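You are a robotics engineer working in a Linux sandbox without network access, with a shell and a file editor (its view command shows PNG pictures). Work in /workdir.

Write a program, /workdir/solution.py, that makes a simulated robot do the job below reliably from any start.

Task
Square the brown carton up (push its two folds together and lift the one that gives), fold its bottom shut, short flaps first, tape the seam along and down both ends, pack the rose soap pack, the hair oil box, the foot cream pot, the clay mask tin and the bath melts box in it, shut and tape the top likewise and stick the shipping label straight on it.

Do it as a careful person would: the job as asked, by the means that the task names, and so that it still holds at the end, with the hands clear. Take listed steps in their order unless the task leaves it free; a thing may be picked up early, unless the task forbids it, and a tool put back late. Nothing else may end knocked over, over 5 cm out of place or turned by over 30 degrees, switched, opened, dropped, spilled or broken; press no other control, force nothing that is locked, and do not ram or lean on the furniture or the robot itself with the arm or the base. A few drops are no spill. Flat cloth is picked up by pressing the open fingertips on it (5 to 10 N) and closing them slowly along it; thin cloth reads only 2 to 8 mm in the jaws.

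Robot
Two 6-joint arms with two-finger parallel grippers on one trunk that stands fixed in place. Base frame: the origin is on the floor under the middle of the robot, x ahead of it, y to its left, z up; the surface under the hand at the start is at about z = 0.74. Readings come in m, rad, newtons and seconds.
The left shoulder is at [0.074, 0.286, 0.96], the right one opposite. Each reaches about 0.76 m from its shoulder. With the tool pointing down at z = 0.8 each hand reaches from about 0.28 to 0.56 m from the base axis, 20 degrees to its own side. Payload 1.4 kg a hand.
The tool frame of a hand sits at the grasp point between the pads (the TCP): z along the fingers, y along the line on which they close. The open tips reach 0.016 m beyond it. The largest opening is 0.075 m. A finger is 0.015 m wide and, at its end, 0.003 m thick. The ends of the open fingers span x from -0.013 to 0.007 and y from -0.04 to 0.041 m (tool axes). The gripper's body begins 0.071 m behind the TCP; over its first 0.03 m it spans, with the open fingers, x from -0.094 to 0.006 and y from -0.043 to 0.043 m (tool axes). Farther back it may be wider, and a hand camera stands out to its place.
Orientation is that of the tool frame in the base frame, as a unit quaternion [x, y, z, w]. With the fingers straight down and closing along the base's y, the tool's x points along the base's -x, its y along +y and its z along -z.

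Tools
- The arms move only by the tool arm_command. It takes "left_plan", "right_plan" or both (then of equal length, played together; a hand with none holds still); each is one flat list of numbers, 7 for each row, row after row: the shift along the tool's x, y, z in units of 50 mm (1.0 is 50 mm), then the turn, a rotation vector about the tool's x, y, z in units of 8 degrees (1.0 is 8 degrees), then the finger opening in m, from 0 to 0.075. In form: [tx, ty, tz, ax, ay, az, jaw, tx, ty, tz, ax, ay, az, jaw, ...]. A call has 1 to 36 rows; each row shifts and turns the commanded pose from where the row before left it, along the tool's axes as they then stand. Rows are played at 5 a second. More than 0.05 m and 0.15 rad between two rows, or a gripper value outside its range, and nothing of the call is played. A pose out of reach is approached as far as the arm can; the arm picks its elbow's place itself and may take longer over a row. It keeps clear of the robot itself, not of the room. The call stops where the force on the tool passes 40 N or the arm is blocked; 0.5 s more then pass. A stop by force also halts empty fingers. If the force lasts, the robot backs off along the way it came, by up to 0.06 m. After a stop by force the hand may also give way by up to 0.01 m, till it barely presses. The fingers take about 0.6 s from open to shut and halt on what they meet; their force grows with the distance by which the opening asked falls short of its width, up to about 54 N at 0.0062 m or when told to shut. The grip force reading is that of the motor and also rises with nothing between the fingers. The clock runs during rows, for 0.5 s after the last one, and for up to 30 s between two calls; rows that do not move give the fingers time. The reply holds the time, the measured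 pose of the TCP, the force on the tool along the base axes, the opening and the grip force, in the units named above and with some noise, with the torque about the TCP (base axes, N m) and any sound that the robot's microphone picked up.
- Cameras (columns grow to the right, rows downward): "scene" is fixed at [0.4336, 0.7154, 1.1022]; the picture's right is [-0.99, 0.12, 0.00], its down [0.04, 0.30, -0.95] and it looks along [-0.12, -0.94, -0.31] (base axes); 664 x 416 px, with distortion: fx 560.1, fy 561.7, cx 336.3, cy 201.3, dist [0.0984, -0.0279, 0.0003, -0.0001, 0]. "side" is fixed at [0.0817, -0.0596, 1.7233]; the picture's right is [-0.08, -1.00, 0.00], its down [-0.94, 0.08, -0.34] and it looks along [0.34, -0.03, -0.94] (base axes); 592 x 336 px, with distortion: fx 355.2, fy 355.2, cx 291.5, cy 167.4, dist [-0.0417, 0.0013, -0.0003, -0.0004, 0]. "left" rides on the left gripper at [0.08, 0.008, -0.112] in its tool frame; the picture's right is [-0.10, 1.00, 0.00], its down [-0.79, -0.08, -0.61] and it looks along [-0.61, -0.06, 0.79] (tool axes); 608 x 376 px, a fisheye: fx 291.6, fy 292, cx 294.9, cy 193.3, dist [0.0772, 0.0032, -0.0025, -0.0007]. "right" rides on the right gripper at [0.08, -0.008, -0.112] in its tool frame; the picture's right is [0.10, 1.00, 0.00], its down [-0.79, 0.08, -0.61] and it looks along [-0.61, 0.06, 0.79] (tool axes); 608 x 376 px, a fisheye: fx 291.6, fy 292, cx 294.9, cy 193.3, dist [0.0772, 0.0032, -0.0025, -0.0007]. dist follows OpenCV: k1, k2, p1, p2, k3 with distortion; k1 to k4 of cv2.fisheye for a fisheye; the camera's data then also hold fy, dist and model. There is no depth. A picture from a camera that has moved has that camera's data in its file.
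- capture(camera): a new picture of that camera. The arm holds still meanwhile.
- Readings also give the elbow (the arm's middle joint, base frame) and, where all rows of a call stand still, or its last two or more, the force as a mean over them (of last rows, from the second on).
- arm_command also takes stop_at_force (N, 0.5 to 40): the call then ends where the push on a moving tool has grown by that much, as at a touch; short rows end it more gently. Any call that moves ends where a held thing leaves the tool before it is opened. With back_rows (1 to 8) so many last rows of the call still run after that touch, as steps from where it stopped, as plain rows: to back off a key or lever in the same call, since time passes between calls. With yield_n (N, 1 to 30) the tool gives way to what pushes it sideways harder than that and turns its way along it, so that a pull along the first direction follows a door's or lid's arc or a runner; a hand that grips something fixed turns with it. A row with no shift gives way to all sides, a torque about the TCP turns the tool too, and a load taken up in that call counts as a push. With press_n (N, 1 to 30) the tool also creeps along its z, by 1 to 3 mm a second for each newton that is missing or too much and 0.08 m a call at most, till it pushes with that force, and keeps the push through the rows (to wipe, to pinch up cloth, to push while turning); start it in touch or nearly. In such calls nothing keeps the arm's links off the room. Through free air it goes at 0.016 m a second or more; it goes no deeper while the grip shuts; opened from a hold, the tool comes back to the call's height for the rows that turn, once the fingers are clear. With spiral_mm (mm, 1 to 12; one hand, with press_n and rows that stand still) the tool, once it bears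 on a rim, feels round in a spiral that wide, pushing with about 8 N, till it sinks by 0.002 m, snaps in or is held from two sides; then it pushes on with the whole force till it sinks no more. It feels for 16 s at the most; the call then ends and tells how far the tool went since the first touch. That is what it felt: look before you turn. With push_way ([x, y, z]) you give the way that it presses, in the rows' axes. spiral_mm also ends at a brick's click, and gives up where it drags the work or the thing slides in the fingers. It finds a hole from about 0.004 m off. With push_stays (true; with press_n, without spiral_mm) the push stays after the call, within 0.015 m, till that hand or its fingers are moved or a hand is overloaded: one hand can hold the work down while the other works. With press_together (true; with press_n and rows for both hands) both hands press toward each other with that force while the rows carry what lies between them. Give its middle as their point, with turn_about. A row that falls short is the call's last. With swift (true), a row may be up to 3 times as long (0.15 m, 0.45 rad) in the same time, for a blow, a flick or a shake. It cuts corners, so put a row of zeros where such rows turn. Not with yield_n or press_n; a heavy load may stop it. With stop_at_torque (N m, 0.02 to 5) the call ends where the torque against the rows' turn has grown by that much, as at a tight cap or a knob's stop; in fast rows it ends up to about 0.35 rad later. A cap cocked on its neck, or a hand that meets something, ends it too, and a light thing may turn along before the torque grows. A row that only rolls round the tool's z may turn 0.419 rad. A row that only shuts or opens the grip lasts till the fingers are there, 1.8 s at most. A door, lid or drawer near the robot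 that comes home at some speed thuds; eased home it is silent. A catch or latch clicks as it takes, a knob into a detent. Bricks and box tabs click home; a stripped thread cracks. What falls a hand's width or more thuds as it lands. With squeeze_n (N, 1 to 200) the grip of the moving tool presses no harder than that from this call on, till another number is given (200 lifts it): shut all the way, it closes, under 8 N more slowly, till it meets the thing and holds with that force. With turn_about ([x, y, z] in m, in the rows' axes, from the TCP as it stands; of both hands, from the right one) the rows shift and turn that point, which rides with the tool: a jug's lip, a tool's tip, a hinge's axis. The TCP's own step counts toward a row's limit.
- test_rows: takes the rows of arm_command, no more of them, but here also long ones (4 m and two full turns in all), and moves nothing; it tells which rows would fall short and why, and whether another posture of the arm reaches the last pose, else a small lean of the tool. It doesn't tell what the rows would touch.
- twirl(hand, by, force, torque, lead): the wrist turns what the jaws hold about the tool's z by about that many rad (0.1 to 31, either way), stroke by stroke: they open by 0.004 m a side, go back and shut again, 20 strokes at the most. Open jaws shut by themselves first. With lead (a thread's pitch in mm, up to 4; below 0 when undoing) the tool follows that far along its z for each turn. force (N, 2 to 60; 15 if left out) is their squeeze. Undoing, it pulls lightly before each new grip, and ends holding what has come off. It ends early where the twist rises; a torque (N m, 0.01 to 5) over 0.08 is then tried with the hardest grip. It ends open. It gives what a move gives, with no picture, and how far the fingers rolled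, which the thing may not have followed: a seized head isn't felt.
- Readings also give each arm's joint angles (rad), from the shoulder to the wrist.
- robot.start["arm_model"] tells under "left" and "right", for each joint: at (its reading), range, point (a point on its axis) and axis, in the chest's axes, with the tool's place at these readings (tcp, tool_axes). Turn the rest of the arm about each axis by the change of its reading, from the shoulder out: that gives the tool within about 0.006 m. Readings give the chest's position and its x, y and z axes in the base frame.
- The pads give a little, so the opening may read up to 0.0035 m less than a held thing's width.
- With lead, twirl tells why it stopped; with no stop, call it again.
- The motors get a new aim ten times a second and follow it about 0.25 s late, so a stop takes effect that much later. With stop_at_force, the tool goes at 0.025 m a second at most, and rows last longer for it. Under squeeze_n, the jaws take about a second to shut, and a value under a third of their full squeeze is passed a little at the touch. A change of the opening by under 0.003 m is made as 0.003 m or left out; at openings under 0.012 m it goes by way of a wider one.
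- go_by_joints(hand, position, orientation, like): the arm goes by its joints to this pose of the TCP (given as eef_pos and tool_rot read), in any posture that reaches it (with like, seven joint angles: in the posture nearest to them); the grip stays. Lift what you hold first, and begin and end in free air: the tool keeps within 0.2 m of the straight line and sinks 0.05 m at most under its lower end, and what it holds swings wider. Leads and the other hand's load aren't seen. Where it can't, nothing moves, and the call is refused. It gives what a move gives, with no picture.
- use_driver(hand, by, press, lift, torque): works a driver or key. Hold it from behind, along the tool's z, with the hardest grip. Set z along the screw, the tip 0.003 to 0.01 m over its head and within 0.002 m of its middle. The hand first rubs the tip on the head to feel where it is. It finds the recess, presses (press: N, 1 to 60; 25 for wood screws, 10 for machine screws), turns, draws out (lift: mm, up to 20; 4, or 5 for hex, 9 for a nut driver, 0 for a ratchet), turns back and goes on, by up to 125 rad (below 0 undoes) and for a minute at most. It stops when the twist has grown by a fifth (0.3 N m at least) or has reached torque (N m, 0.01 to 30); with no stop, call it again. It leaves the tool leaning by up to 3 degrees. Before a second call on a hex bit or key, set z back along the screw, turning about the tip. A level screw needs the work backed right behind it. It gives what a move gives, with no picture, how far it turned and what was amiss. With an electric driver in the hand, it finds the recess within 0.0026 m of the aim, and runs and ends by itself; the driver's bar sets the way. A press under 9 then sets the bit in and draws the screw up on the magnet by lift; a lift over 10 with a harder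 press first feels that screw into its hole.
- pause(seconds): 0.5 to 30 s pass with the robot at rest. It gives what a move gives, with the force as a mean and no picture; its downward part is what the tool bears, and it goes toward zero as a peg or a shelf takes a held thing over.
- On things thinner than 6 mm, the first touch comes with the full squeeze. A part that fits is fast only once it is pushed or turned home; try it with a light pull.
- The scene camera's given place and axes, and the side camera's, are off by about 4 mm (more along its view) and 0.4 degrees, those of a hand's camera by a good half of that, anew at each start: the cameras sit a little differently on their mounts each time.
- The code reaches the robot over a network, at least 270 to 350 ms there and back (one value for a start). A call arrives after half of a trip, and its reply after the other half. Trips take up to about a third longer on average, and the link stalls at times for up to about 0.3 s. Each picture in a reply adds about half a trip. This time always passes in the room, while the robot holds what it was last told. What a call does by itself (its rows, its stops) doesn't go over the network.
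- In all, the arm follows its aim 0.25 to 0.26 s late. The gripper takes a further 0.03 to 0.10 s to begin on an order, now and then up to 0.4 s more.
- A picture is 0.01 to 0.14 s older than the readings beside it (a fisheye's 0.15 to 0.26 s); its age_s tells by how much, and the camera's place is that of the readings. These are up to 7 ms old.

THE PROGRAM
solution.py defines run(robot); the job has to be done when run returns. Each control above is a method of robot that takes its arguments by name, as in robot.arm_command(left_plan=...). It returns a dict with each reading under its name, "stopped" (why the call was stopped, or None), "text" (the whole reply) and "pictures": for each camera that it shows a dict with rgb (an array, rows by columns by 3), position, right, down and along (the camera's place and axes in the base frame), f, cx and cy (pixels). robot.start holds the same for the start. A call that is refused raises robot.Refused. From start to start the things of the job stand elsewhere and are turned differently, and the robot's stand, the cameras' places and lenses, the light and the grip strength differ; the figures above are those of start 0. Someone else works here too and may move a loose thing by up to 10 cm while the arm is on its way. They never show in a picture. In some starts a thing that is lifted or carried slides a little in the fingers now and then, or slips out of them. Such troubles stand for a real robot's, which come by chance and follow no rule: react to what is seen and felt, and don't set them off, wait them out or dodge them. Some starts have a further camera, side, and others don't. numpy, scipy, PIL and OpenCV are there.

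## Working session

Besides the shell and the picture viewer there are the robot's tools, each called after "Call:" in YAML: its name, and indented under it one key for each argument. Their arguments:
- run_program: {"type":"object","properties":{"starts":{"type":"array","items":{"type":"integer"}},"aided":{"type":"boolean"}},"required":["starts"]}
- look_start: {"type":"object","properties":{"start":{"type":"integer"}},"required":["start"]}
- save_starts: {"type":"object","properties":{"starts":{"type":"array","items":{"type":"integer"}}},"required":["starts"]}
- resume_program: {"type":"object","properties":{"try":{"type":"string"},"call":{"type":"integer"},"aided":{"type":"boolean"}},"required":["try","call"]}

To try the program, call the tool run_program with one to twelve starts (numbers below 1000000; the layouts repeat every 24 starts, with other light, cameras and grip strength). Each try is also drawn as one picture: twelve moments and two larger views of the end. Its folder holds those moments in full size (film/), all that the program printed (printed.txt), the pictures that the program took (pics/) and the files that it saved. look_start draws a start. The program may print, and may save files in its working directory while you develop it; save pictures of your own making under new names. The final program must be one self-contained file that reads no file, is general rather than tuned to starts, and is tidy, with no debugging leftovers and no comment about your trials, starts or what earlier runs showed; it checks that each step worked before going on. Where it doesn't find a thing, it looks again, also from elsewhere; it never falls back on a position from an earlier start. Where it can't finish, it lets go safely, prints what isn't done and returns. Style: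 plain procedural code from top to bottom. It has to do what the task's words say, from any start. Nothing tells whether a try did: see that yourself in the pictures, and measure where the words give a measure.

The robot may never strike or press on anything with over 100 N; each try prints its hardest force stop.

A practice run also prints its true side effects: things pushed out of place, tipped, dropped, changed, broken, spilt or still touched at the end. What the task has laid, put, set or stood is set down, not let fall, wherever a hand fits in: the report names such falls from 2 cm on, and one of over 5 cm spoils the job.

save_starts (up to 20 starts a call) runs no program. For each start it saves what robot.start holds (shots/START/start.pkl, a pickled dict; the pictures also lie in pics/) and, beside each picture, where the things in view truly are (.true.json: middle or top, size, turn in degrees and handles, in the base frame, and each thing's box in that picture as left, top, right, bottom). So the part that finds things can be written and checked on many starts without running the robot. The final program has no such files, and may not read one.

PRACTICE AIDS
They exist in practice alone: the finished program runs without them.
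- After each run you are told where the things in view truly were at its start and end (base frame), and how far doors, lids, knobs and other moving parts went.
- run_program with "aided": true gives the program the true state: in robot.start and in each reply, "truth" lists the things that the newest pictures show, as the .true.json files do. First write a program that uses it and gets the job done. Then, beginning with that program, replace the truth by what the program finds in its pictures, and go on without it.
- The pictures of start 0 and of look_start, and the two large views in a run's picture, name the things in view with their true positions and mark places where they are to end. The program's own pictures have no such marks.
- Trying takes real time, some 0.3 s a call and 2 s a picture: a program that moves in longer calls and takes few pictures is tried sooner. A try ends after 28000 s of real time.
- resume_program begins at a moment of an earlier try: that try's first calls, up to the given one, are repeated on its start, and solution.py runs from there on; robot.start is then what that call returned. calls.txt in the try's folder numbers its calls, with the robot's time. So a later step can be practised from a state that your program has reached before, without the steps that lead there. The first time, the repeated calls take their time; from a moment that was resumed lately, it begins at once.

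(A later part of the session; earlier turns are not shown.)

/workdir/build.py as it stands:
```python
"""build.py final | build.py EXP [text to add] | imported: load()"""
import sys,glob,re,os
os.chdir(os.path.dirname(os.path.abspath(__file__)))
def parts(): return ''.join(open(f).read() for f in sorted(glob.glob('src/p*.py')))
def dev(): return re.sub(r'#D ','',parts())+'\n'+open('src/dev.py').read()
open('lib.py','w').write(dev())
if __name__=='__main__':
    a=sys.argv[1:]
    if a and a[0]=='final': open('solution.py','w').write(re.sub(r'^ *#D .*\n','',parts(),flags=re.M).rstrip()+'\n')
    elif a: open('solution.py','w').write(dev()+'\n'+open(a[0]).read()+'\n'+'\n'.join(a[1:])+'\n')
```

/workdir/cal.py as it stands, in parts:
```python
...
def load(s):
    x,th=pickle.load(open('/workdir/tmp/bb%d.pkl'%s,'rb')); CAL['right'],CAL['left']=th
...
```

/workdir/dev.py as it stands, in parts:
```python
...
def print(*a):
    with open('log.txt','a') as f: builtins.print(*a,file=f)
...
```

View /workdir/runs/115_start102/film.png

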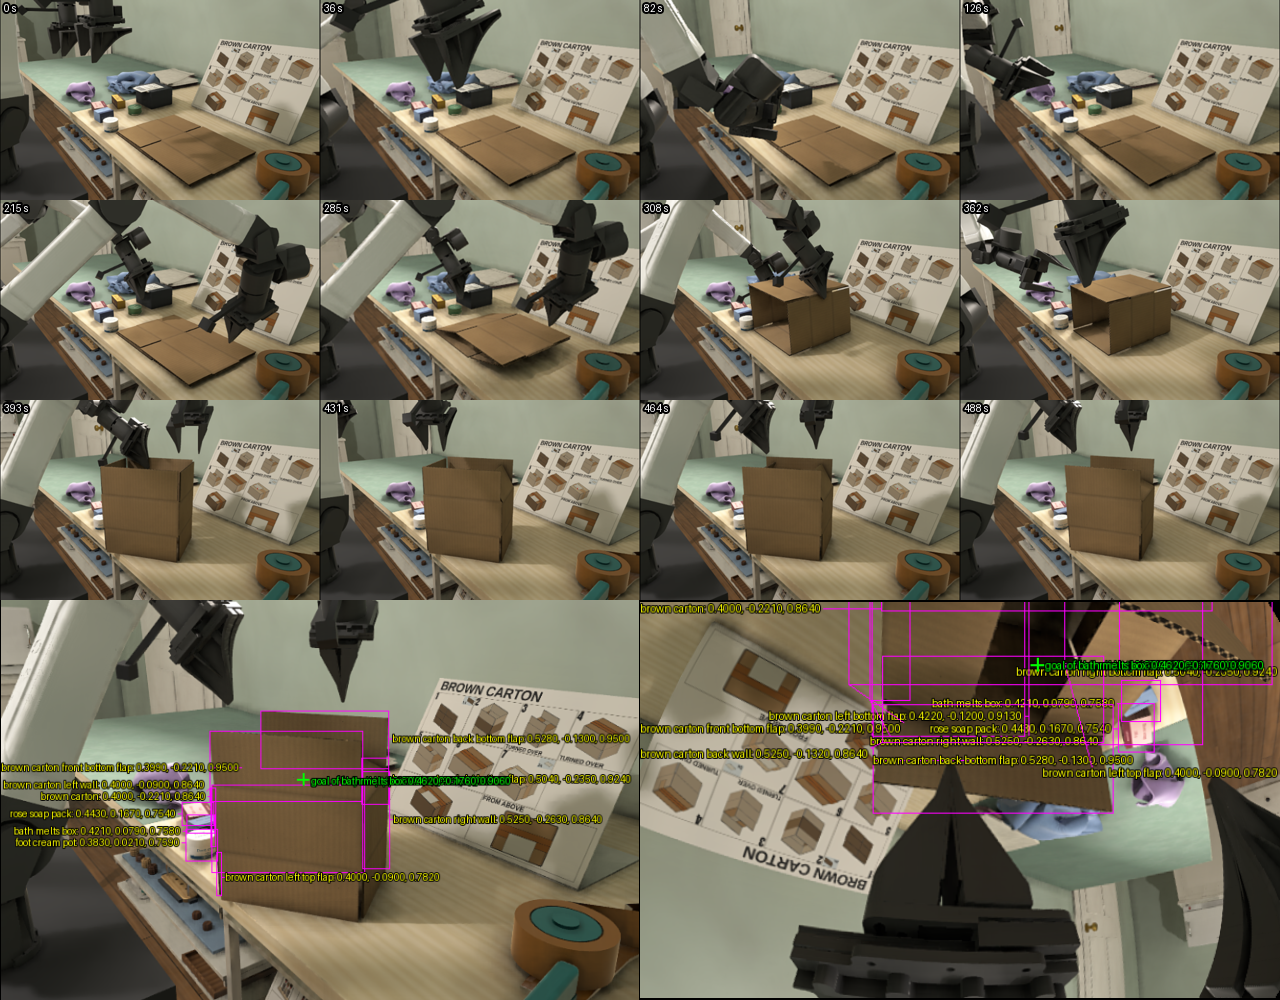

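```bash
cd /workdir; python3 - <<'E'
import pickle
for r in ('115_start102','115_start67'):
    pics,_=pickle.load(open(f'runs/{r}/pics.pkl','rb'))
    last=None
    for p in pics:
        t=p['truth'].get('foot cream pot')
        if t:
            c=tuple(round(x,3) for x in t['centre'])
            if c!=last: print(r,p['tag'],c,t.get('tilt'))
            else: print('   same',p['tag'])
            last=c
E
```

```text
115_start102 3 scene (0.4, -0.02, 0.759) 0
   same 4 side
   same 6 left
   same 8 left
   same 10 left
   same 13 left
   same 15 left
   same 17 left
   same 19 left
   same 21 left
   same 23 left
   same 25 left
   same 28 right
   same 30 right
   same 32 right
   same 34 right
   same 36 right
   same 38 right
   same 40 right
   same 42 right
   same 45 right
   same 47 right
   same 50 left
   same 53 left
   same 56 right
   same 62 scene
   same 63 side
   same 64 left
   same 65 right
115_start102 87 scene (0.4, -0.019, 0.759) 0
   same 88 side
   same 89 left
   same 90 right
   same 93 scene
   same 94 side
   same 95 left
   same 96 right
115_start102 114 scene (0.398, -0.01, 0.759) 0
   same 115 side
   same 116 left
   same 117 right
   same 119 scene
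   same 120 side
   same 121 right
115_start102 142 scene (0.383, 0.021, 0.759) 0
   same 143 side
   same 144 left
   same 145 right
   same 148 scene
   same 149 side
   same 150 left
   same 166 scene
   same 167 side
   same 168 left
   same 170 scene
   same 171 side
   same 172 right
   same 192 scene
   same 193 side
   same 194 right
   same 196 scene
   same 197 side
   same 198 right
   same 209 scene
   same 210 side
   same 211 right
   same 216 scene
   same 217 side
   same 218 left
   same 219 right
   same 226 scene
   same 227 side
   same 228 left
   same 229 right
115_start67 3 scene (0.355, -0.09, 0.759) 0
   same 4 side
   same 6 left
   same 8 left
   same 10 left
   same 13 left
   same 15 left
   same 17 left
   same 19 left
   same 21 left
   same 23 left
   same 25 left
   same 28 right
   same 30 right
   same 32 right
   same 34 right
   same 36 right
   same 38 right
   same 40 right
   same 42 right
   same 45 right
   same 47 right
   same 50 left
   same 53 left
   same 56 right
   same 59 scene
   same 60 side
   same 61 right
   same 78 scene
   same 79 side
   same 80 left
   same 101 scene
   same 102 side
   same 103 left
   same 104 right
   same 123 scene
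   same 124 side
   same 125 left
   same 126 right
   same 128 scene
   same 129 side
   same 130 right
115_start67 151 scene (0.354, -0.076, 0.759) 0
   same 152 side
   same 153 left
   same 154 right
   same 157 scene
   same 158 side
   same 159 left
   same 173 scene
   same 174 side
   same 175 left
   same 177 scene
   same 178 side
   same 179 right
   same 199 scene
   same 200 side
   same 201 right
   same 203 scene
   same 204 side
   same 205 right
   same 216 scene
   same 217 side
   same 218 right
   same 223 scene
   same 224 side
   same 225 left
   same 226 right
   same 233 scene
   same 234 side
   same 235 left
   same 236 right
```

```bash
cd /workdir; python3 build.py; (OMP_NUM_THREADS=1 timeout 200 python3 dry.py 0 | cut -c1-300 | tail -5) & (OMP_NUM_THREADS=1 timeout 200 python3 dry.py 18 | cut -c1-300 | tail -5); wait; python3 build.py final; wc solution.py; python3 -m pyflakes solution.py 2>&1 | head; grep -n "#D\|log(\|show(\|tru(\|truth\|pickle\|open(" solution.py | head; awk 'length>110' solution.py | wc -l
```

```text
18 t=967  p:melts 0.009 sh-r | 
0 t=995  p:oil 0.017 sh-r, p:melts 0.016 sh-r | crack_open l:cream0; stand_up lframe0; let_flap_go arms24
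  2920  15767 124190 solution.py
python3.13: No module named pyflakes
752:    logs = np.log(cv2.GaussianBlur(pic["rgb"].astype(np.float32), (0, 0), 0.7) + 8)
1494:def crack_open(level):
1599:            gave = crack_open(level)
10
```

```bash
cd /workdir; awk 'length>110{print length": "$0}' solution.py | cut -c1-160; cp solution.py final_v1.py; sed -n 1,60p solution.py
```

```text
115:              sent={}, aim={}, trim={}, mount={}, fixed={}, white={}, load=None, shape=None, taped=False, lost=None,
117:     for hand, spot in (("left", (edge + 0.14, 0.1)), ("left", (edge + 0.26, -0.02)), ("right", (edge + 0.33, -0.2))):
111:             tries = [np.where(np.arange(len(values)) == k, choice, values) for choice in (values[k], *choices)]
115:             values = max(tries, key=lambda v: support(pics, S["shape"](*v), cover) - 0.0005 * abs(v[k] - first[k]))
114:         place, share, _ = max((fit(pics, look_of(name)[0], before + off, (0.015, 0.015, 0.01 if is_round else 15),
113:                                    all_but(name), (12, 8, 5, 3, 2.5)) for off in offs), key=lambda each: each[1])
113:         poses = np.array([roller_at(s, z, slope) for s, z in ((-0.085, 0.012), (-0.125, 0.012), (-0.125, -0.05))]
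113:         score = np.min([room, ball_gap(left, laden), ball_gap(left, arm) - 0.02, ball_gap(elbow, arm) - 0.02], 0)
115:             roll([(AT_WALL - 0.002, 0.016, 94, 0, 0), (0.086, 0.017, 90, 0, 0), (0.086, ROLLER, 90, 0, -3)], drift)
116:     spots = grid(np.arange(S["edge"] + 0.05, 0.6, 0.022), np.arange(min(0.23, S["left side"] - 0.03), -0.3, -0.022))
"""Square up a flat carton, shut and tape it, pack it, seal it and label it.

Poses are 4 x 4 matrices in the base frame. Lengths are in metres, and angles
in degrees except for the joints.
"""
import contextlib
import itertools
import re

import cv2
import numpy as np
from scipy.spatial.distance import cdist
from scipy.spatial.transform import Rotation

X, Y, Z = np.eye(3)
TABLE = 0.74
HANDS = ("left", "right")
OTHER = {"left": "right", "right": "left"}
SIDE = {"left": 1, "right": -1}
OPEN = 0.075

# What is known of the robot and of the room, kept up to date during the job.
S = {}


class Failed(Exception):
    """A step could not be done."""


class Slipped(Failed):
    """What a hand held has left it."""


# ------------------------------------------------------------------ geometry

def unit(v):
    v = np.asarray(v, float)
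    return v / (np.linalg.norm(v, axis=-1, keepdims=True) + 1e-12)


def cos(degrees):
    return np.cos(np.radians(degrees))


def sin(degrees):
    return np.sin(np.radians(degrees))


def wrap(degrees, period=360):
    return (degrees + period / 2) % period - period / 2


def turn(axis, degrees):
    k = np.cross(np.eye(3), unit(axis))
    a = np.asarray(degrees, float)[..., None, None]
    return np.eye(3) + sin(a) * k + (1 - cos(a)) * (k @ k)


def frame(p=(0, 0, 0), R=np.eye(3)):
    p = np.asarray(p, float)
```

Call:
run_program:
  starts: [132,133,134,135,136,137,138,139,140,141,142,143]

```text
start 132: the program ran to its end; ended at 1606 s after 882 calls; force stops 0; side effects: none; picture: runs/116_start132/film.png
truly, at the start (base frame, m): brown carton middle [0.421, -0.178, 0.742], turned -81.0 degrees; rose soap pack middle [0.333, 0.135, 0.754], turned -88.0 degrees; brown carton inside top [0.38, -0.184, 0.818], turned -81.0 degrees; hair oil box middle [0.467, 0.094, 0.757], turned -8.0 degrees; foot cream pot middle [0.318, 0.01, 0.759], turned -162.0 degrees; clay mask tin middle [0.486, 0.008, 0.754], turned -110.0 degrees; bath melts box middle [0.626, -0.059, 0.758], turned -110.0 degrees; shipping label middle [0.578, 0.132, 0.815], turned -92.0 degrees; brown carton left bottom flap middle [0.335, -0.161, 0.748], turned to 0.0 degrees (shut 90.0, open 0.0); brown carton front bottom flap middle [0.336, -0.191, 0.742], turned to 0.0 degrees (shut 90.0, open 0.0); brown carton left wall middle [0.417, -0.148, 0.748], turned to 2.0 degrees (shut 90.0, open 0.0); purple face cloth middle [0.352, 0.384, 0.768], its own corners [[0.375, 0.497, 0.743], [0.411, 0.38, 0.745], [0.318, 0.27, 0.743], [0.416, 0.402, 0.786]], 21%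 lying open; brown carton left top flap middle [0.498, -0.135, 0.748], turned to 0.0 degrees (shut 90.0, open 0.0); brown carton front top flap middle [0.507, -0.164, 0.742], turned to 0.0 degrees (shut 90.0, open 0.0); brown carton back bottom flap middle [0.359, -0.339, 0.751], turned to 0.0 degrees (shut 90.0, open 0.0); brown carton back wall middle [0.444, -0.326, 0.751], turned to 178.0 degrees (shut 90.0, open 0.0)
truly, at the end (base frame, m): brown carton middle [0.476, -0.183, 0.79], turned -60.0 degrees; shipping label middle [0.38, -0.245, 0.84], turned -150.0 degrees; purple face cloth middle [0.352, 0.384, 0.768], its own corners [[0.375, 0.497, 0.743], [0.411, 0.38, 0.745], [0.318, 0.27, 0.743], [0.416, 0.402, 0.786]], 21% lying open; brown carton back top flap middle [0.377, -0.243, 0.838], turned to 90.3 degrees (shut 90.0, open 0.0); brown carton back wall middle [0.344, -0.263, 0.79], turned to 90.9 degrees (shut 90.0, open 0.0); brown carton right top flap middle [0.445, -0.282, 0.834], turned to 90.0 degrees (shut 90.0, open 0.0); brown carton right wall middle [0.464, -0.315, 0.79], turned to 89.1 degrees (shut 90.0, open 0.0); brown carton left top flap middle [0.376, -0.163, 0.834], turned to 90.0 degrees (shut 90.0, open 0.0); brown carton front top flap middle [0.443, -0.202, 0.838], turned to 90.2 degrees (shut 90.0, open 0.0); brown carton back bottom flap middle [0.377, -0.243, 0.742], turned to 90.0 degrees (shut 90.0, open 0.0); teal tape gun middle [0.49, -0.501, 0.769], turned 5.0 degrees; brown carton left wall middle [0.356, -0.131, 0.79], turned to 89.1 degrees (shut 90.0, open 0.0); brown carton left bottom flap middle [0.376, -0.163, 0.745], turned to 89.7 degrees (shut 90.0, open 0.0); sponge middle [0.33, -0.8, 0.856]
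truly, parts that move: brown carton left bottom flap turns from 90 (shut) to 0 (open) degrees: 0 at the start, -0.7 to 129.4 on the way, 89.7 at the end; brown carton front bottom flap turns from 90 (shut) to 0 (open) degrees: 0 at the start, -1.6 to 90.3 on the way, 90 at the end; brown carton left wall turns from 90 (shut) to 0 (open) degrees: 2 at the start, 2 to 103.4 on the way, 89.1 at the end; brown carton left top flap turns from 90 (shut) to 0 (open) degrees: 0 at the start, -61.6 to 123.7 on the way, 90 at the end; brown carton front top flap turns from 90 (shut) to 0 (open) degrees: 0 at the start, -34.6 to 90.3 on the way, 90.2 at the end; brown carton back bottom flap turns from 90 (shut) to 0 (open) degrees: 0 at the start, -16.3 to 90.3 on the way, 90 at the end; brown carton back wall turns from 90 (shut) to 0 (open) degrees: 178 at the start, 47.6 to 178 on the way, 90.9 at the end; brown carton right bottom flap turns from 90 (shut) to 0 (open) degrees: -0 at the start, -0 to 126.4 on the way, 89.7 at the end
The carton is packed, sealed and labelled.

start 133: the program ran to its end; ended at 1669 s after 901 calls; force stops 0; side effects: none; picture: runs/116_start133/film.png
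truly, at the start (base frame, m): brown carton middle [0.325, -0.255, 0.742], turned -90.0 degrees; rose soap pack middle [0.238, 0.093, 0.754], turned -129.0 degrees; brown carton inside top [0.283, -0.255, 0.818], turned -90.0 degrees; hair oil box middle [0.363, 0.101, 0.757], turned -93.0 degrees; foot cream pot middle [0.404, -0.108, 0.759], turned 154.0 degrees; clay mask tin middle [0.241, -0.004, 0.754], turned 39.0 degrees; bath melts box middle [0.582, -0.062, 0.758], turned -176.0 degrees; shipping label middle [0.44, 0.015, 0.815], turned -90.0 degrees; brown carton left wall middle [0.325, -0.225, 0.748], turned to 2.0 degrees (shut 90.0, open 0.0); purple face cloth middle [0.252, 0.284, 0.768], its own corners [[0.275, 0.397, 0.743], [0.311, 0.28, 0.745], [0.218, 0.17, 0.743], [0.316, 0.302, 0.786]], 21% lying open; brown carton left bottom flap middle [0.243, -0.225, 0.748], turned to 0.0 degrees (shut 90.0, open 0.0); brown carton front bottom flap middle [0.239, -0.255, 0.742], turned to 0.0 degrees (shut 90.0, open 0.0); brown carton left top flap middle [0.407, -0.225, 0.748], turned to 0.0 degrees (shut 90.0, open 0.0); brown carton front top flap middle [0.411, -0.255, 0.742], turned to 0.0 degrees (shut 90.0, open 0.0); brown carton back wall middle [0.325, -0.405, 0.751], turned to 178.0 degrees (shut 90.0, open 0.0); brown carton back bottom flap middle [0.239, -0.405, 0.751], turned to 0.0 degrees (shut 90.0, open 0.0)
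truly, at the end (base frame, m): brown carton middle [0.497, -0.172, 0.79], turned -59.0 degrees; shipping label middle [0.404, -0.232, 0.84], turned -149.0 degrees; purple face cloth middle [0.252, 0.284, 0.768], its own corners [[0.275, 0.397, 0.743], [0.311, 0.28, 0.745], [0.218, 0.17, 0.743], [0.316, 0.302, 0.786]], 21% lying open; brown carton back top flap middle [0.399, -0.233, 0.838], turned to 90.3 degrees (shut 90.0, open 0.0); brown carton back wall middle [0.366, -0.253, 0.79], turned to 90.6 degrees (shut 90.0, open 0.0); brown carton right top flap middle [0.467, -0.271, 0.834], turned to 90.0 degrees (shut 90.0, open 0.0); teal tape gun middle [0.354, -0.627, 0.769], turned 10.0 degrees; brown carton right wall middle [0.487, -0.304, 0.79], turned to 89.4 degrees (shut 90.0, open 0.0); brown carton left top flap middle [0.396, -0.153, 0.834], turned to 90.0 degrees (shut 90.0, open 0.0); brown carton front top flap middle [0.464, -0.192, 0.838], turned to 90.3 degrees (shut 90.0, open 0.0); brown carton back bottom flap middle [0.399, -0.233, 0.742], turned to 90.0 degrees (shut 90.0, open 0.0); blue sleep shorts middle [0.507, 0.256, 0.772], its own corners (two of the hem, then the upper outer ends) [[0.555, 0.216, 0.741], [0.535, 0.326, 0.741], [0.558, 0.343, 0.766], [0.598, 0.213, 0.745]], the middle of its top edge [0.515, 0.341, 0.785], 19% lying open; brown carton left wall middle [0.376, -0.121, 0.79], turned to 89.4 degrees (shut 90.0, open 0.0); brown carton left bottom flap middle [0.396, -0.153, 0.745], turned to 89.7 degrees (shut 90.0, open 0.0)
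truly, parts that move: brown carton left wall turns from 90 (shut) to 0 (open) degrees: 2 at the start, 2 to 105.7 on the way, 89.4 at the end; brown carton left bottom flap turns from 90 (shut) to 0 (open) degrees: 0 at the start, 0 to 126.6 on the way, 89.7 at the end; brown carton front bottom flap turns from 90 (shut) to 0 (open) degrees: 0 at the start, -1.8 to 90.3 on the way, 90 at the end; brown carton left top flap turns from 90 (shut) to 0 (open) degrees: 0 at the start, -63.3 to 129 on the way, 90 at the end; brown carton front top flap turns from 90 (shut) to 0 (open) degrees: 0 at the start, -38.2 to 90.3 on the way, 90.3 at the end; brown carton back wall turns from 90 (shut) to 0 (open) degrees: 178 at the start, 46.4 to 178 on the way, 90.6 at the end; brown carton back bottom flap turns from 90 (shut) to 0 (open) degrees: 0 at the start, -25.6 to 90.3 on the way, 90 at the end; brown carton right wall turns from 90 (shut) to 0 (open) degrees: 2 at the start, 2 to 133.6 on the way, 89.4 at the end
The carton is packed, sealed and labelled.

start 134: the program ran to its end; ended at 1633 s after 870 calls; force stops 0; side effects: none; picture: runs/116_start134/film.png
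truly, at the start (base frame, m): brown carton middle [0.379, -0.177, 0.742], turned -89.0 degrees; rose soap pack middle [0.294, 0.115, 0.754], turned 174.0 degrees; brown carton inside top [0.337, -0.178, 0.818], turned -89.0 degrees; hair oil box middle [0.396, 0.197, 0.757], turned 91.0 degrees; foot cream pot middle [0.472, -0.026, 0.759], turned -86.0 degrees; clay mask tin middle [0.315, 0.017, 0.754], turned -110.0 degrees; bath melts box middle [0.567, -0.05, 0.758], turned -98.0 degrees; shipping label middle [0.508, 0.145, 0.815], turned -81.0 degrees; purple face cloth middle [0.302, 0.384, 0.768], its own corners [[0.325, 0.497, 0.743], [0.361, 0.38, 0.745], [0.268, 0.27, 0.743], [0.366, 0.402, 0.786]], 21% lying open; brown carton left bottom flap middle [0.296, -0.149, 0.748], turned to 0.0 degrees (shut 90.0, open 0.0); brown carton front bottom flap middle [0.293, -0.179, 0.742], turned to 0.0 degrees (shut 90.0, open 0.0); brown carton left wall middle [0.379, -0.147, 0.748], turned to 2.0 degrees (shut 90.0, open 0.0); brown carton back bottom flap middle [0.296, -0.329, 0.751], turned to 0.0 degrees (shut 90.0, open 0.0); brown carton left top flap middle [0.461, -0.146, 0.748], turned to 0.0 degrees (shut 90.0, open 0.0); brown carton back wall middle [0.382, -0.327, 0.751], turned to 178.0 degrees (shut 90.0, open 0.0); brown carton front top flap middle [0.466, -0.176, 0.742], turned to 0.0 degrees (shut 90.0, open 0.0)
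truly, at the end (base frame, m): brown carton middle [0.472, -0.221, 0.79], turned -59.0 degrees; shipping label middle [0.376, -0.28, 0.84], turned -149.0 degrees; brown carton back top flap middle [0.374, -0.282, 0.838], turned to 90.3 degrees (shut 90.0, open 0.0); purple face cloth middle [0.302, 0.384, 0.768], its own corners [[0.325, 0.497, 0.743], [0.361, 0.38, 0.745], [0.268, 0.27, 0.743], [0.366, 0.402, 0.786]], 21% lying open; brown carton back wall middle [0.341, -0.302, 0.79], turned to 90.5 degrees (shut 90.0, open 0.0); brown carton right top flap middle [0.442, -0.321, 0.834], turned to 90.0 degrees (shut 90.0, open 0.0); brown carton left top flap middle [0.371, -0.203, 0.834], turned to 90.0 degrees (shut 90.0, open 0.0); teal tape gun middle [0.395, -0.515, 0.769], turned 17.0 degrees; brown carton front top flap middle [0.439, -0.241, 0.838], turned to 90.2 degrees (shut 90.0, open 0.0); brown carton right wall middle [0.462, -0.353, 0.79], turned to 89.5 degrees (shut 90.0, open 0.0); brown carton back bottom flap middle [0.374, -0.282, 0.742], turned to 90.0 degrees (shut 90.0, open 0.0); brown carton left wall middle [0.351, -0.171, 0.79], turned to 89.5 degrees (shut 90.0, open 0.0); brown carton left bottom flap middle [0.371, -0.203, 0.745], turned to 89.7 degrees (shut 90.0, open 0.0); blue sleep shorts middle [0.557, 0.356, 0.772], its own corners (two of the hem, then the upper outer ends) [[0.605, 0.316, 0.741], [0.585, 0.426, 0.741], [0.608, 0.443, 0.766], [0.648, 0.313, 0.745]], the middle of its top edge [0.565, 0.441, 0.785], 19% lying open; sponge middle [0.28, -0.8, 0.856]
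truly, parts that move: brown carton left bottom flap turns from 90 (shut) to 0 (open) degrees: 0 at the start, -0.2 to 131.4 on the way, 89.7 at the end; brown carton front bottom flap turns from 90 (shut) to 0 (open) degrees: 0 at the start, -1.7 to 90.3 on the way, 90 at the end; brown carton left wall turns from 90 (shut) to 0 (open) degrees: 2 at the start, 2 to 104.3 on the way, 89.5 at the end; brown carton back bottom flap turns from 90 (shut) to 0 (open) degrees: 0 at the start, -13.6 to 90.3 on the way, 90 at the end; brown carton left top flap turns from 90 (shut) to 0 (open) degrees: 0 at the start, -70.1 to 128.8 on the way, 90 at the end; brown carton back wall turns from 90 (shut) to 0 (open) degrees: 178 at the start, 46.9 to 178 on the way, 90.5 at the end; brown carton front top flap turns from 90 (shut) to 0 (open) degrees: 0 at the start, -35.2 to 90.3 on the way, 90.2 at the end; brown carton right bottom flap turns from 90 (shut) to 0 (open) degrees: -0 at the start, -0 to 133.3 on the way, 89.7 at the end
The carton is packed, sealed and labelled.

start 135: the program ran to its end; ended at 1775 s after 1016 calls; force stops 0; side effects: none; picture: runs/116_start135/film.png
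truly, at the start (base frame, m): brown carton middle [0.325, -0.155, 0.742], turned -90.0 degrees; rose soap pack middle [0.225, 0.155, 0.754], turned -87.0 degrees; brown carton inside top [0.283, -0.155, 0.818], turned -90.0 degrees; hair oil box middle [0.336, 0.197, 0.757], turned -160.0 degrees; foot cream pot middle [0.195, 0.026, 0.759], turned -91.0 degrees; clay mask tin middle [0.276, 0.047, 0.754], turned 20.0 degrees; bath melts box middle [0.5, -0.135, 0.758], turned 152.0 degrees; shipping label middle [0.44, 0.115, 0.815], turned -90.0 degrees; brown carton left wall middle [0.325, -0.125, 0.748], turned to 2.0 degrees (shut 90.0, open 0.0); brown carton left bottom flap middle [0.243, -0.125, 0.748], turned to 0.0 degrees (shut 90.0, open 0.0); brown carton front bottom flap middle [0.239, -0.155, 0.742], turned to 0.0 degrees (shut 90.0, open 0.0); brown carton left top flap middle [0.407, -0.125, 0.748], turned to 0.0 degrees (shut 90.0, open 0.0); brown carton front top flap middle [0.411, -0.155, 0.742], turned to 0.0 degrees (shut 90.0, open 0.0); label feeder middle [0.466, 0.115, 0.777], turned -90.0 degrees; brown carton back wall middle [0.325, -0.305, 0.751], turned to 178.0 degrees (shut 90.0, open 0.0); brown carton back bottom flap middle [0.239, -0.305, 0.751], turned to 0.0 degrees (shut 90.0, open 0.0)
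truly, at the end (base frame, m): brown carton middle [0.477, -0.151, 0.79], turned -62.0 degrees; shipping label middle [0.379, -0.205, 0.841], turned -152.0 degrees; purple face cloth middle [0.252, 0.384, 0.768], its own corners [[0.275, 0.497, 0.743], [0.311, 0.38, 0.745], [0.218, 0.27, 0.743], [0.316, 0.402, 0.786]], 21% lying open; teal tape gun middle [0.359, -0.527, 0.769], turned 11.0 degrees; brown carton back top flap middle [0.378, -0.211, 0.838], turned to 90.3 degrees (shut 90.0, open 0.0); brown carton back wall middle [0.344, -0.229, 0.79], turned to 92.6 degrees (shut 90.0, open 0.0); brown carton right top flap middle [0.442, -0.252, 0.834], turned to 90.0 degrees (shut 90.0, open 0.0); brown carton right wall middle [0.461, -0.285, 0.79], turned to 87.4 degrees (shut 90.0, open 0.0); brown carton front top flap middle [0.443, -0.169, 0.838], turned to 90.2 degrees (shut 90.0, open 0.0); brown carton left top flap middle [0.38, -0.129, 0.834], turned to 90.0 degrees (shut 90.0, open 0.0); blue sleep shorts middle [0.507, 0.356, 0.772], its own corners (two of the hem, then the upper outer ends) [[0.555, 0.316, 0.741], [0.535, 0.426, 0.741], [0.558, 0.443, 0.766], [0.598, 0.313, 0.745]], the middle of its top edge [0.515, 0.441, 0.785], 19% lying open; brown carton left wall middle [0.36, -0.096, 0.79], turned to 87.4 degrees (shut 90.0, open 0.0); sponge middle [0.23, -0.8, 0.856]; brown carton left bottom flap middle [0.38, -0.129, 0.745], turned to 89.7 degrees (shut 90.0, open 0.0); brown carton front bottom flap middle [0.443, -0.169, 0.742], turned to 90.0 degrees (shut 90.0, open 0.0)
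truly, parts that move: brown carton left wall turns from 90 (shut) to 0 (open) degrees: 2 at the start, 2 to 134.4 on the way, 87.4 at the end; brown carton left bottom flap turns from 90 (shut) to 0 (open) degrees: 0 at the start, 0 to 125.5 on the way, 89.7 at the end; brown carton front bottom flap turns from 90 (shut) to 0 (open) degrees: 0 at the start, -5.6 to 90.3 on the way, 90 at the end; brown carton left top flap turns from 90 (shut) to 0 (open) degrees: 0 at the start, -66.6 to 125.4 on the way, 90 at the end; brown carton front top flap turns from 90 (shut) to 0 (open) degrees: 0 at the start, -38.2 to 90.3 on the way, 90.2 at the end; brown carton back wall turns from 90 (shut) to 0 (open) degrees: 178 at the start, 45.6 to 178 on the way, 92.6 at the end; brown carton back bottom flap turns from 90 (shut) to 0 (open) degrees: 0 at the start, -30.8 to 90.3 on the way, 90 at the end; brown carton back top flap turns from 90 (shut) to 0 (open) degrees: 0 at the start, -15.1 to 90.3 on the way, 90.3 at the end
The carton is packed, sealed and labelled.

start 136: the program ran to its end; ended at 1885 s after 1001 calls; force stops 0; side effects: none; picture: runs/116_start136/film.png
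truly, at the start (base frame, m): brown carton middle [0.448, -0.114, 0.742], turned -93.0 degrees; rose soap pack middle [0.33, 0.239, 0.754], turned -40.0 degrees; brown carton inside top [0.406, -0.111, 0.818], turned -93.0 degrees; hair oil box middle [0.441, 0.251, 0.757], turned 68.0 degrees; foot cream pot middle [0.356, 0.053, 0.759], turned 83.0 degrees; clay mask tin middle [0.486, 0.046, 0.754], turned -177.0 degrees; bath melts box middle [0.662, -0.029, 0.758], turned 131.0 degrees; shipping label middle [0.542, 0.166, 0.815], turned -85.0 degrees; purple face cloth middle [0.352, 0.434, 0.768], its own corners [[0.375, 0.547, 0.743], [0.411, 0.43, 0.745], [0.318, 0.32, 0.743], [0.416, 0.452, 0.786]], 21% lying open; brown carton left bottom flap middle [0.368, -0.079, 0.748], turned to 0.0 degrees (shut 90.0, open 0.0); brown carton front bottom flap middle [0.362, -0.109, 0.742], turned to 0.0 degrees (shut 90.0, open 0.0); brown carton back bottom flap middle [0.353, -0.258, 0.751], turned to 0.0 degrees (shut 90.0, open 0.0); brown carton left wall middle [0.45, -0.084, 0.748], turned to 2.0 degrees (shut 90.0, open 0.0); brown carton right bottom flap middle [0.355, -0.289, 0.744], turned to -0.0 degrees (shut 90.0, open 0.0); brown carton back wall middle [0.439, -0.263, 0.751], turned to 178.0 degrees (shut 90.0, open 0.0); brown carton right wall middle [0.438, -0.294, 0.744], turned to 2.0 degrees (shut 90.0, open 0.0)
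truly, at the end (base frame, m): brown carton middle [0.481, -0.155, 0.79], turned -62.0 degrees; shipping label middle [0.384, -0.209, 0.84], turned -152.0 degrees; purple face cloth middle [0.352, 0.434, 0.768], its own corners [[0.375, 0.547, 0.743], [0.411, 0.43, 0.745], [0.318, 0.32, 0.743], [0.416, 0.452, 0.786]], 21% lying open; brown carton back top flap middle [0.38, -0.21, 0.838], turned to 90.3 degrees (shut 90.0, open 0.0); brown carton back wall middle [0.346, -0.228, 0.79], turned to 90.6 degrees (shut 90.0, open 0.0); brown carton right top flap middle [0.446, -0.252, 0.834], turned to 90.0 degrees (shut 90.0, open 0.0); brown carton right wall middle [0.464, -0.286, 0.79], turned to 89.4 degrees (shut 90.0, open 0.0); brown carton front top flap middle [0.448, -0.173, 0.838], turned to 90.2 degrees (shut 90.0, open 0.0); brown carton left top flap middle [0.382, -0.131, 0.834], turned to 90.0 degrees (shut 90.0, open 0.0); brown carton back bottom flap middle [0.38, -0.21, 0.742], turned to 90.0 degrees (shut 90.0, open 0.0); teal tape gun middle [0.49, -0.488, 0.769], turned 4.0 degrees; sponge middle [0.33, -0.75, 0.856]; brown carton left wall middle [0.364, -0.097, 0.79], turned to 89.4 degrees (shut 90.0, open 0.0); soap dispenser pump middle [0.2, -0.84, 0.998], slid to -0.0 (shut 0.0, open 0.013); brown carton left bottom flap middle [0.382, -0.131, 0.745], turned to 89.7 degrees (shut 90.0, open 0.0); soap dispenser middle [0.19, -0.84, 0.908], turned -180.0 degrees
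truly, parts that move: brown carton left bottom flap turns from 90 (shut) to 0 (open) degrees: 0 at the start, 0 to 117.8 on the way, 89.7 at the end; brown carton front bottom flap turns from 90 (shut) to 0 (open) degrees: 0 at the start, -2.1 to 90.3 on the way, 90 at the end; brown carton back bottom flap turns from 90 (shut) to 0 (open) degrees: 0 at the start, -14.1 to 90.3 on the way, 90 at the end; brown carton left wall turns from 90 (shut) to 0 (open) degrees: 2 at the start, 2 to 105.9 on the way, 89.4 at the end; brown carton right bottom flap turns from 90 (shut) to 0 (open) degrees: -0 at the start, -0.3 to 125.4 on the way, 89.7 at the end; brown carton back wall turns from 90 (shut) to 0 (open) degrees: 178 at the start, 45.7 to 178 on the way, 90.6 at the end; brown carton right wall turns from 90 (shut) to 0 (open) degrees: 2 at the start, 2 to 134.3 on the way, 89.4 at the end; brown carton right top flap turns from 90 (shut) to 0 (open) degrees: -0 at the start, -62.2 to 125.9 on the way, 90 at the end
Trouble: a thing has slipped from the fingers.
Trouble: a thing has slipped from the fingers.
The carton is packed, sealed and labelled.

start 137: the program ran to its end; ended at 1628 s after 891 calls; force stops 0; side effects: none; picture: runs/116_start137/film.png
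truly, at the start (base frame, m): brown carton middle [0.311, -0.263, 0.742], turned -98.0 degrees; rose soap pack middle [0.304, -0.029, 0.754], turned -73.0 degrees; brown carton inside top [0.27, -0.257, 0.818], turned -98.0 degrees; hair oil box middle [0.368, 0.089, 0.757], turned -26.0 degrees; foot cream pot middle [0.221, 0.026, 0.759], turned 176.0 degrees; clay mask tin middle [0.366, -0.117, 0.754], turned -179.0 degrees; bath melts box middle [0.497, -0.186, 0.758], turned -1.0 degrees; shipping label middle [0.459, -0.049, 0.815], turned -106.0 degrees; label feeder middle [0.484, -0.057, 0.777], turned -106.0 degrees; brown carton left wall middle [0.316, -0.234, 0.748], turned to 2.0 degrees (shut 90.0, open 0.0); brown carton back wall middle [0.289, -0.412, 0.751], turned to 178.0 degrees (shut 90.0, open 0.0); brown carton left top flap middle [0.397, -0.246, 0.748], turned to 0.0 degrees (shut 90.0, open 0.0); brown carton front top flap middle [0.397, -0.276, 0.742], turned to 0.0 degrees (shut 90.0, open 0.0); brown carton left bottom flap middle [0.234, -0.222, 0.748], turned to 0.0 degrees (shut 90.0, open 0.0); brown carton back top flap middle [0.375, -0.424, 0.751], turned to 0.0 degrees (shut 90.0, open 0.0); brown carton front bottom flap middle [0.226, -0.251, 0.742], turned to 0.0 degrees (shut 90.0, open 0.0)
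truly, at the end (base frame, m): brown carton middle [0.467, -0.209, 0.79], turned -59.0 degrees; shipping label middle [0.374, -0.266, 0.84], turned -148.0 degrees; brown carton back top flap middle [0.368, -0.269, 0.838], turned to 90.3 degrees (shut 90.0, open 0.0); brown carton back wall middle [0.335, -0.289, 0.79], turned to 90.3 degrees (shut 90.0, open 0.0); purple face cloth middle [0.252, 0.284, 0.768], its own corners [[0.275, 0.397, 0.743], [0.311, 0.28, 0.745], [0.218, 0.17, 0.743], [0.316, 0.302, 0.786]], 21% lying open; brown carton right top flap middle [0.437, -0.307, 0.834], turned to 90.0 degrees (shut 90.0, open 0.0); brown carton left top flap middle [0.366, -0.19, 0.834], turned to 90.0 degrees (shut 90.0, open 0.0); brown carton right wall middle [0.456, -0.34, 0.79], turned to 89.7 degrees (shut 90.0, open 0.0); brown carton front top flap middle [0.434, -0.228, 0.838], turned to 90.3 degrees (shut 90.0, open 0.0); teal tape gun middle [0.34, -0.632, 0.769], turned 8.0 degrees; brown carton left wall middle [0.346, -0.157, 0.79], turned to 89.7 degrees (shut 90.0, open 0.0); brown carton left bottom flap middle [0.366, -0.19, 0.745], turned to 89.7 degrees (shut 90.0, open 0.0); blue sleep shorts middle [0.507, 0.255, 0.772], its own corners (two of the hem, then the upper outer ends) [[0.555, 0.216, 0.741], [0.535, 0.326, 0.741], [0.558, 0.343, 0.765], [0.599, 0.213, 0.745]], the middle of its top edge [0.515, 0.341, 0.785], 20% lying open
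truly, parts that move: brown carton left wall turns from 90 (shut) to 0 (open) degrees: 2 at the start, 2 to 108 on the way, 89.7 at the end; brown carton back wall turns from 90 (shut) to 0 (open) degrees: 178 at the start, 45.4 to 178 on the way, 90.3 at the end; brown carton left top flap turns from 90 (shut) to 0 (open) degrees: 0 at the start, -69.9 to 129 on the way, 90 at the end; brown carton front top flap turns from 90 (shut) to 0 (open) degrees: 0 at the start, -34.1 to 90.3 on the way, 90.3 at the end; brown carton left bottom flap turns from 90 (shut) to 0 (open) degrees: 0 at the start, -0.3 to 129.5 on the way, 89.7 at the end; brown carton back top flap turns from 90 (shut) to 0 (open) degrees: 0 at the start, -15.3 to 90.3 on the way, 90.3 at the end; brown carton front bottom flap turns from 90 (shut) to 0 (open) degrees: 0 at the start, -2.3 to 90.3 on the way, 90 at the end; brown carton back bottom flap turns from 90 (shut) to 0 (open) degrees: 0 at the start, -27.6 to 90.3 on the way, 90 at the end
The carton is packed, sealed and labelled.

start 138: the program ran to its end; ended at 1732 s after 940 calls; force stops 0; side effects: none; picture: runs/116_start138/film.png
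truly, at the start (base frame, m): brown carton middle [0.425, -0.255, 0.742], turned -90.0 degrees; rose soap pack middle [0.296, 0.074, 0.754], turned -143.0 degrees; brown carton inside top [0.383, -0.255, 0.818], turned -90.0 degrees; hair oil box middle [0.414, 0.059, 0.757], turned 166.0 degrees; foot cream pot middle [0.295, -0.077, 0.759], turned -113.0 degrees; clay mask tin middle [0.42, -0.024, 0.754], turned -159.0 degrees; bath melts box middle [0.614, -0.164, 0.758], turned 165.0 degrees; shipping label middle [0.54, 0.015, 0.815], turned -90.0 degrees; purple face cloth middle [0.352, 0.284, 0.768], its own corners [[0.375, 0.397, 0.743], [0.411, 0.28, 0.745], [0.318, 0.17, 0.743], [0.416, 0.302, 0.786]], 21% lying open; brown carton front bottom flap middle [0.339, -0.255, 0.742], turned to 0.0 degrees (shut 90.0, open 0.0); brown carton left bottom flap middle [0.343, -0.225, 0.748], turned to 0.0 degrees (shut 90.0, open 0.0); brown carton back bottom flap middle [0.339, -0.405, 0.751], turned to 0.0 degrees (shut 90.0, open 0.0); brown carton left wall middle [0.425, -0.225, 0.748], turned to 2.0 degrees (shut 90.0, open 0.0); brown carton right bottom flap middle [0.343, -0.435, 0.744], turned to -0.0 degrees (shut 90.0, open 0.0); brown carton back wall middle [0.425, -0.405, 0.751], turned to 178.0 degrees (shut 90.0, open 0.0); brown carton right wall middle [0.425, -0.435, 0.744], turned to 2.0 degrees (shut 90.0, open 0.0)
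truly, at the end (base frame, m): brown carton middle [0.506, -0.215, 0.79], turned -62.0 degrees; shipping label middle [0.407, -0.271, 0.84], turned -153.0 degrees; brown carton back top flap middle [0.404, -0.269, 0.838], turned to 90.3 degrees (shut 90.0, open 0.0); brown carton back wall middle [0.37, -0.287, 0.79], turned to 90.5 degrees (shut 90.0, open 0.0); purple face cloth middle [0.352, 0.284, 0.768], its own corners [[0.375, 0.397, 0.743], [0.411, 0.28, 0.745], [0.318, 0.17, 0.743], [0.416, 0.302, 0.786]], 21% lying open; brown carton right top flap middle [0.47, -0.312, 0.834], turned to 90.0 degrees (shut 90.0, open 0.0); brown carton left top flap middle [0.406, -0.19, 0.834], turned to 90.0 degrees (shut 90.0, open 0.0); brown carton right wall middle [0.487, -0.346, 0.79], turned to 89.5 degrees (shut 90.0, open 0.0); brown carton front top flap middle [0.472, -0.233, 0.838], turned to 90.1 degrees (shut 90.0, open 0.0); brown carton back bottom flap middle [0.404, -0.269, 0.742], turned to 90.0 degrees (shut 90.0, open 0.0); brown carton left wall middle [0.388, -0.156, 0.79], turned to 89.5 degrees (shut 90.0, open 0.0); brown carton left bottom flap middle [0.406, -0.19, 0.745], turned to 89.7 degrees (shut 90.0, open 0.0); teal tape gun middle [0.461, -0.629, 0.769], turned 9.0 degrees
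truly, parts that move: brown carton front bottom flap turns from 90 (shut) to 0 (open) degrees: 0 at the start, -2.2 to 90.3 on the way, 90 at the end; brown carton left bottom flap turns from 90 (shut) to 0 (open) degrees: 0 at the start, 0 to 132 on the way, 89.7 at the end; brown carton back bottom flap turns from 90 (shut) to 0 (open) degrees: 0 at the start, -15.2 to 90.3 on the way, 90 at the end; brown carton left wall turns from 90 (shut) to 0 (open) degrees: 2 at the start, 2 to 103.6 on the way, 89.5 at the end; brown carton right bottom flap turns from 90 (shut) to 0 (open) degrees: -0 at the start, -0.4 to 128 on the way, 89.7 at the end; brown carton back wall turns from 90 (shut) to 0 (open) degrees: 178 at the start, 47 to 178 on the way, 90.5 at the end; brown carton right wall turns from 90 (shut) to 0 (open) degrees: 2 at the start, 2 to 133 on the way, 89.5 at the end; brown carton left top flap turns from 90 (shut) to 0 (open) degrees: 0 at the start, -74.3 to 122.6 on the way, 90 at the end
Trouble: a thing has slipped from the fingers.
The carton is packed, sealed and labelled.

start 139: the program ran to its end; ended at 1721 s after 927 calls; force stops 0; side effects: none; picture: runs/116_start139/film.png
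truly, at the start (base frame, m): brown carton middle [0.455, -0.257, 0.742], turned -90.0 degrees; rose soap pack middle [0.354, 0.013, 0.754], turned -141.0 degrees; brown carton inside top [0.413, -0.257, 0.818], turned -90.0 degrees; hair oil box middle [0.562, 0.042, 0.757], turned -84.0 degrees; foot cream pot middle [0.355, -0.09, 0.759], turned -73.0 degrees; clay mask tin middle [0.548, -0.091, 0.754], turned -69.0 degrees; bath melts box middle [0.657, -0.235, 0.758], turned 86.0 degrees; shipping label middle [0.661, -0.01, 0.815], turned -86.0 degrees; brown carton left bottom flap middle [0.373, -0.227, 0.748], turned to 0.0 degrees (shut 90.0, open 0.0); brown carton front bottom flap middle [0.369, -0.257, 0.742], turned to 0.0 degrees (shut 90.0, open 0.0); brown carton left wall middle [0.455, -0.227, 0.748], turned to 2.0 degrees (shut 90.0, open 0.0); purple face cloth middle [0.402, 0.284, 0.768], its own corners [[0.425, 0.397, 0.743], [0.461, 0.28, 0.745], [0.368, 0.17, 0.743], [0.466, 0.302, 0.786]], 21% lying open; brown carton back bottom flap middle [0.369, -0.407, 0.751], turned to 0.0 degrees (shut 90.0, open 0.0); brown carton back wall middle [0.455, -0.407, 0.751], turned to 178.0 degrees (shut 90.0, open 0.0); brown carton right bottom flap middle [0.373, -0.437, 0.744], turned to -0.0 degrees (shut 90.0, open 0.0); brown carton left top flap middle [0.537, -0.227, 0.748], turned to 0.0 degrees (shut 90.0, open 0.0)
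truly, at the end (base frame, m): brown carton middle [0.516, -0.21, 0.79], turned -59.0 degrees; shipping label middle [0.416, -0.268, 0.84], turned -150.0 degrees; brown carton back top flap middle [0.417, -0.271, 0.838], turned to 90.3 degrees (shut 90.0, open 0.0); brown carton back wall middle [0.385, -0.29, 0.79], turned to 91.1 degrees (shut 90.0, open 0.0); brown carton right top flap middle [0.484, -0.309, 0.834], turned to 90.0 degrees (shut 90.0, open 0.0); purple face cloth middle [0.402, 0.284, 0.768], its own corners [[0.425, 0.397, 0.743], [0.461, 0.28, 0.745], [0.368, 0.17, 0.743], [0.466, 0.302, 0.786]], 21% lying open; brown carton left top flap middle [0.416, -0.19, 0.834], turned to 90.0 degrees (shut 90.0, open 0.0); brown carton front top flap middle [0.483, -0.229, 0.838], turned to 90.2 degrees (shut 90.0, open 0.0); brown carton right wall middle [0.504, -0.342, 0.79], turned to 88.9 degrees (shut 90.0, open 0.0); brown carton back bottom flap middle [0.417, -0.271, 0.742], turned to 90.0 degrees (shut 90.0, open 0.0); brown carton left wall middle [0.396, -0.158, 0.79], turned to 88.9 degrees (shut 90.0, open 0.0); brown carton left bottom flap middle [0.416, -0.19, 0.745], turned to 89.7 degrees (shut 90.0, open 0.0); teal tape gun middle [0.514, -0.586, 0.769], turned 9.0 degrees
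truly, parts that move: brown carton left bottom flap turns from 90 (shut) to 0 (open) degrees: 0 at the start, 0 to 124.1 on the way, 89.7 at the end; brown carton front bottom flap turns from 90 (shut) to 0 (open) degrees: 0 at the start, -2.2 to 90.3 on the way, 90 at the end; brown carton left wall turns from 90 (shut) to 0 (open) degrees: 2 at the start, 2 to 103.2 on the way, 88.9 at the end; brown carton back bottom flap turns from 90 (shut) to 0 (open) degrees: 0 at the start, -15.1 to 90.3 on the way, 90 at the end; brown carton back wall turns from 90 (shut) to 0 (open) degrees: 178 at the start, 47.6 to 178 on the way, 91.1 at the end; brown carton right bottom flap turns from 90 (shut) to 0 (open) degrees: -0 at the start, -0.7 to 128.8 on the way, 89.7 at the end; brown carton left top flap turns from 90 (shut) to 0 (open) degrees: 0 at the start, -69.7 to 119.5 on the way, 90 at the end; brown carton front top flap turns from 90 (shut) to 0 (open) degrees: 0 at the start, -35 to 90.3 on the way, 90.2 at the end
The carton is packed, sealed and labelled.

start 140: the program ran to its end; ended at 1680 s after 922 calls; force stops 0; side effects: none; picture: runs/116_start140/film.png
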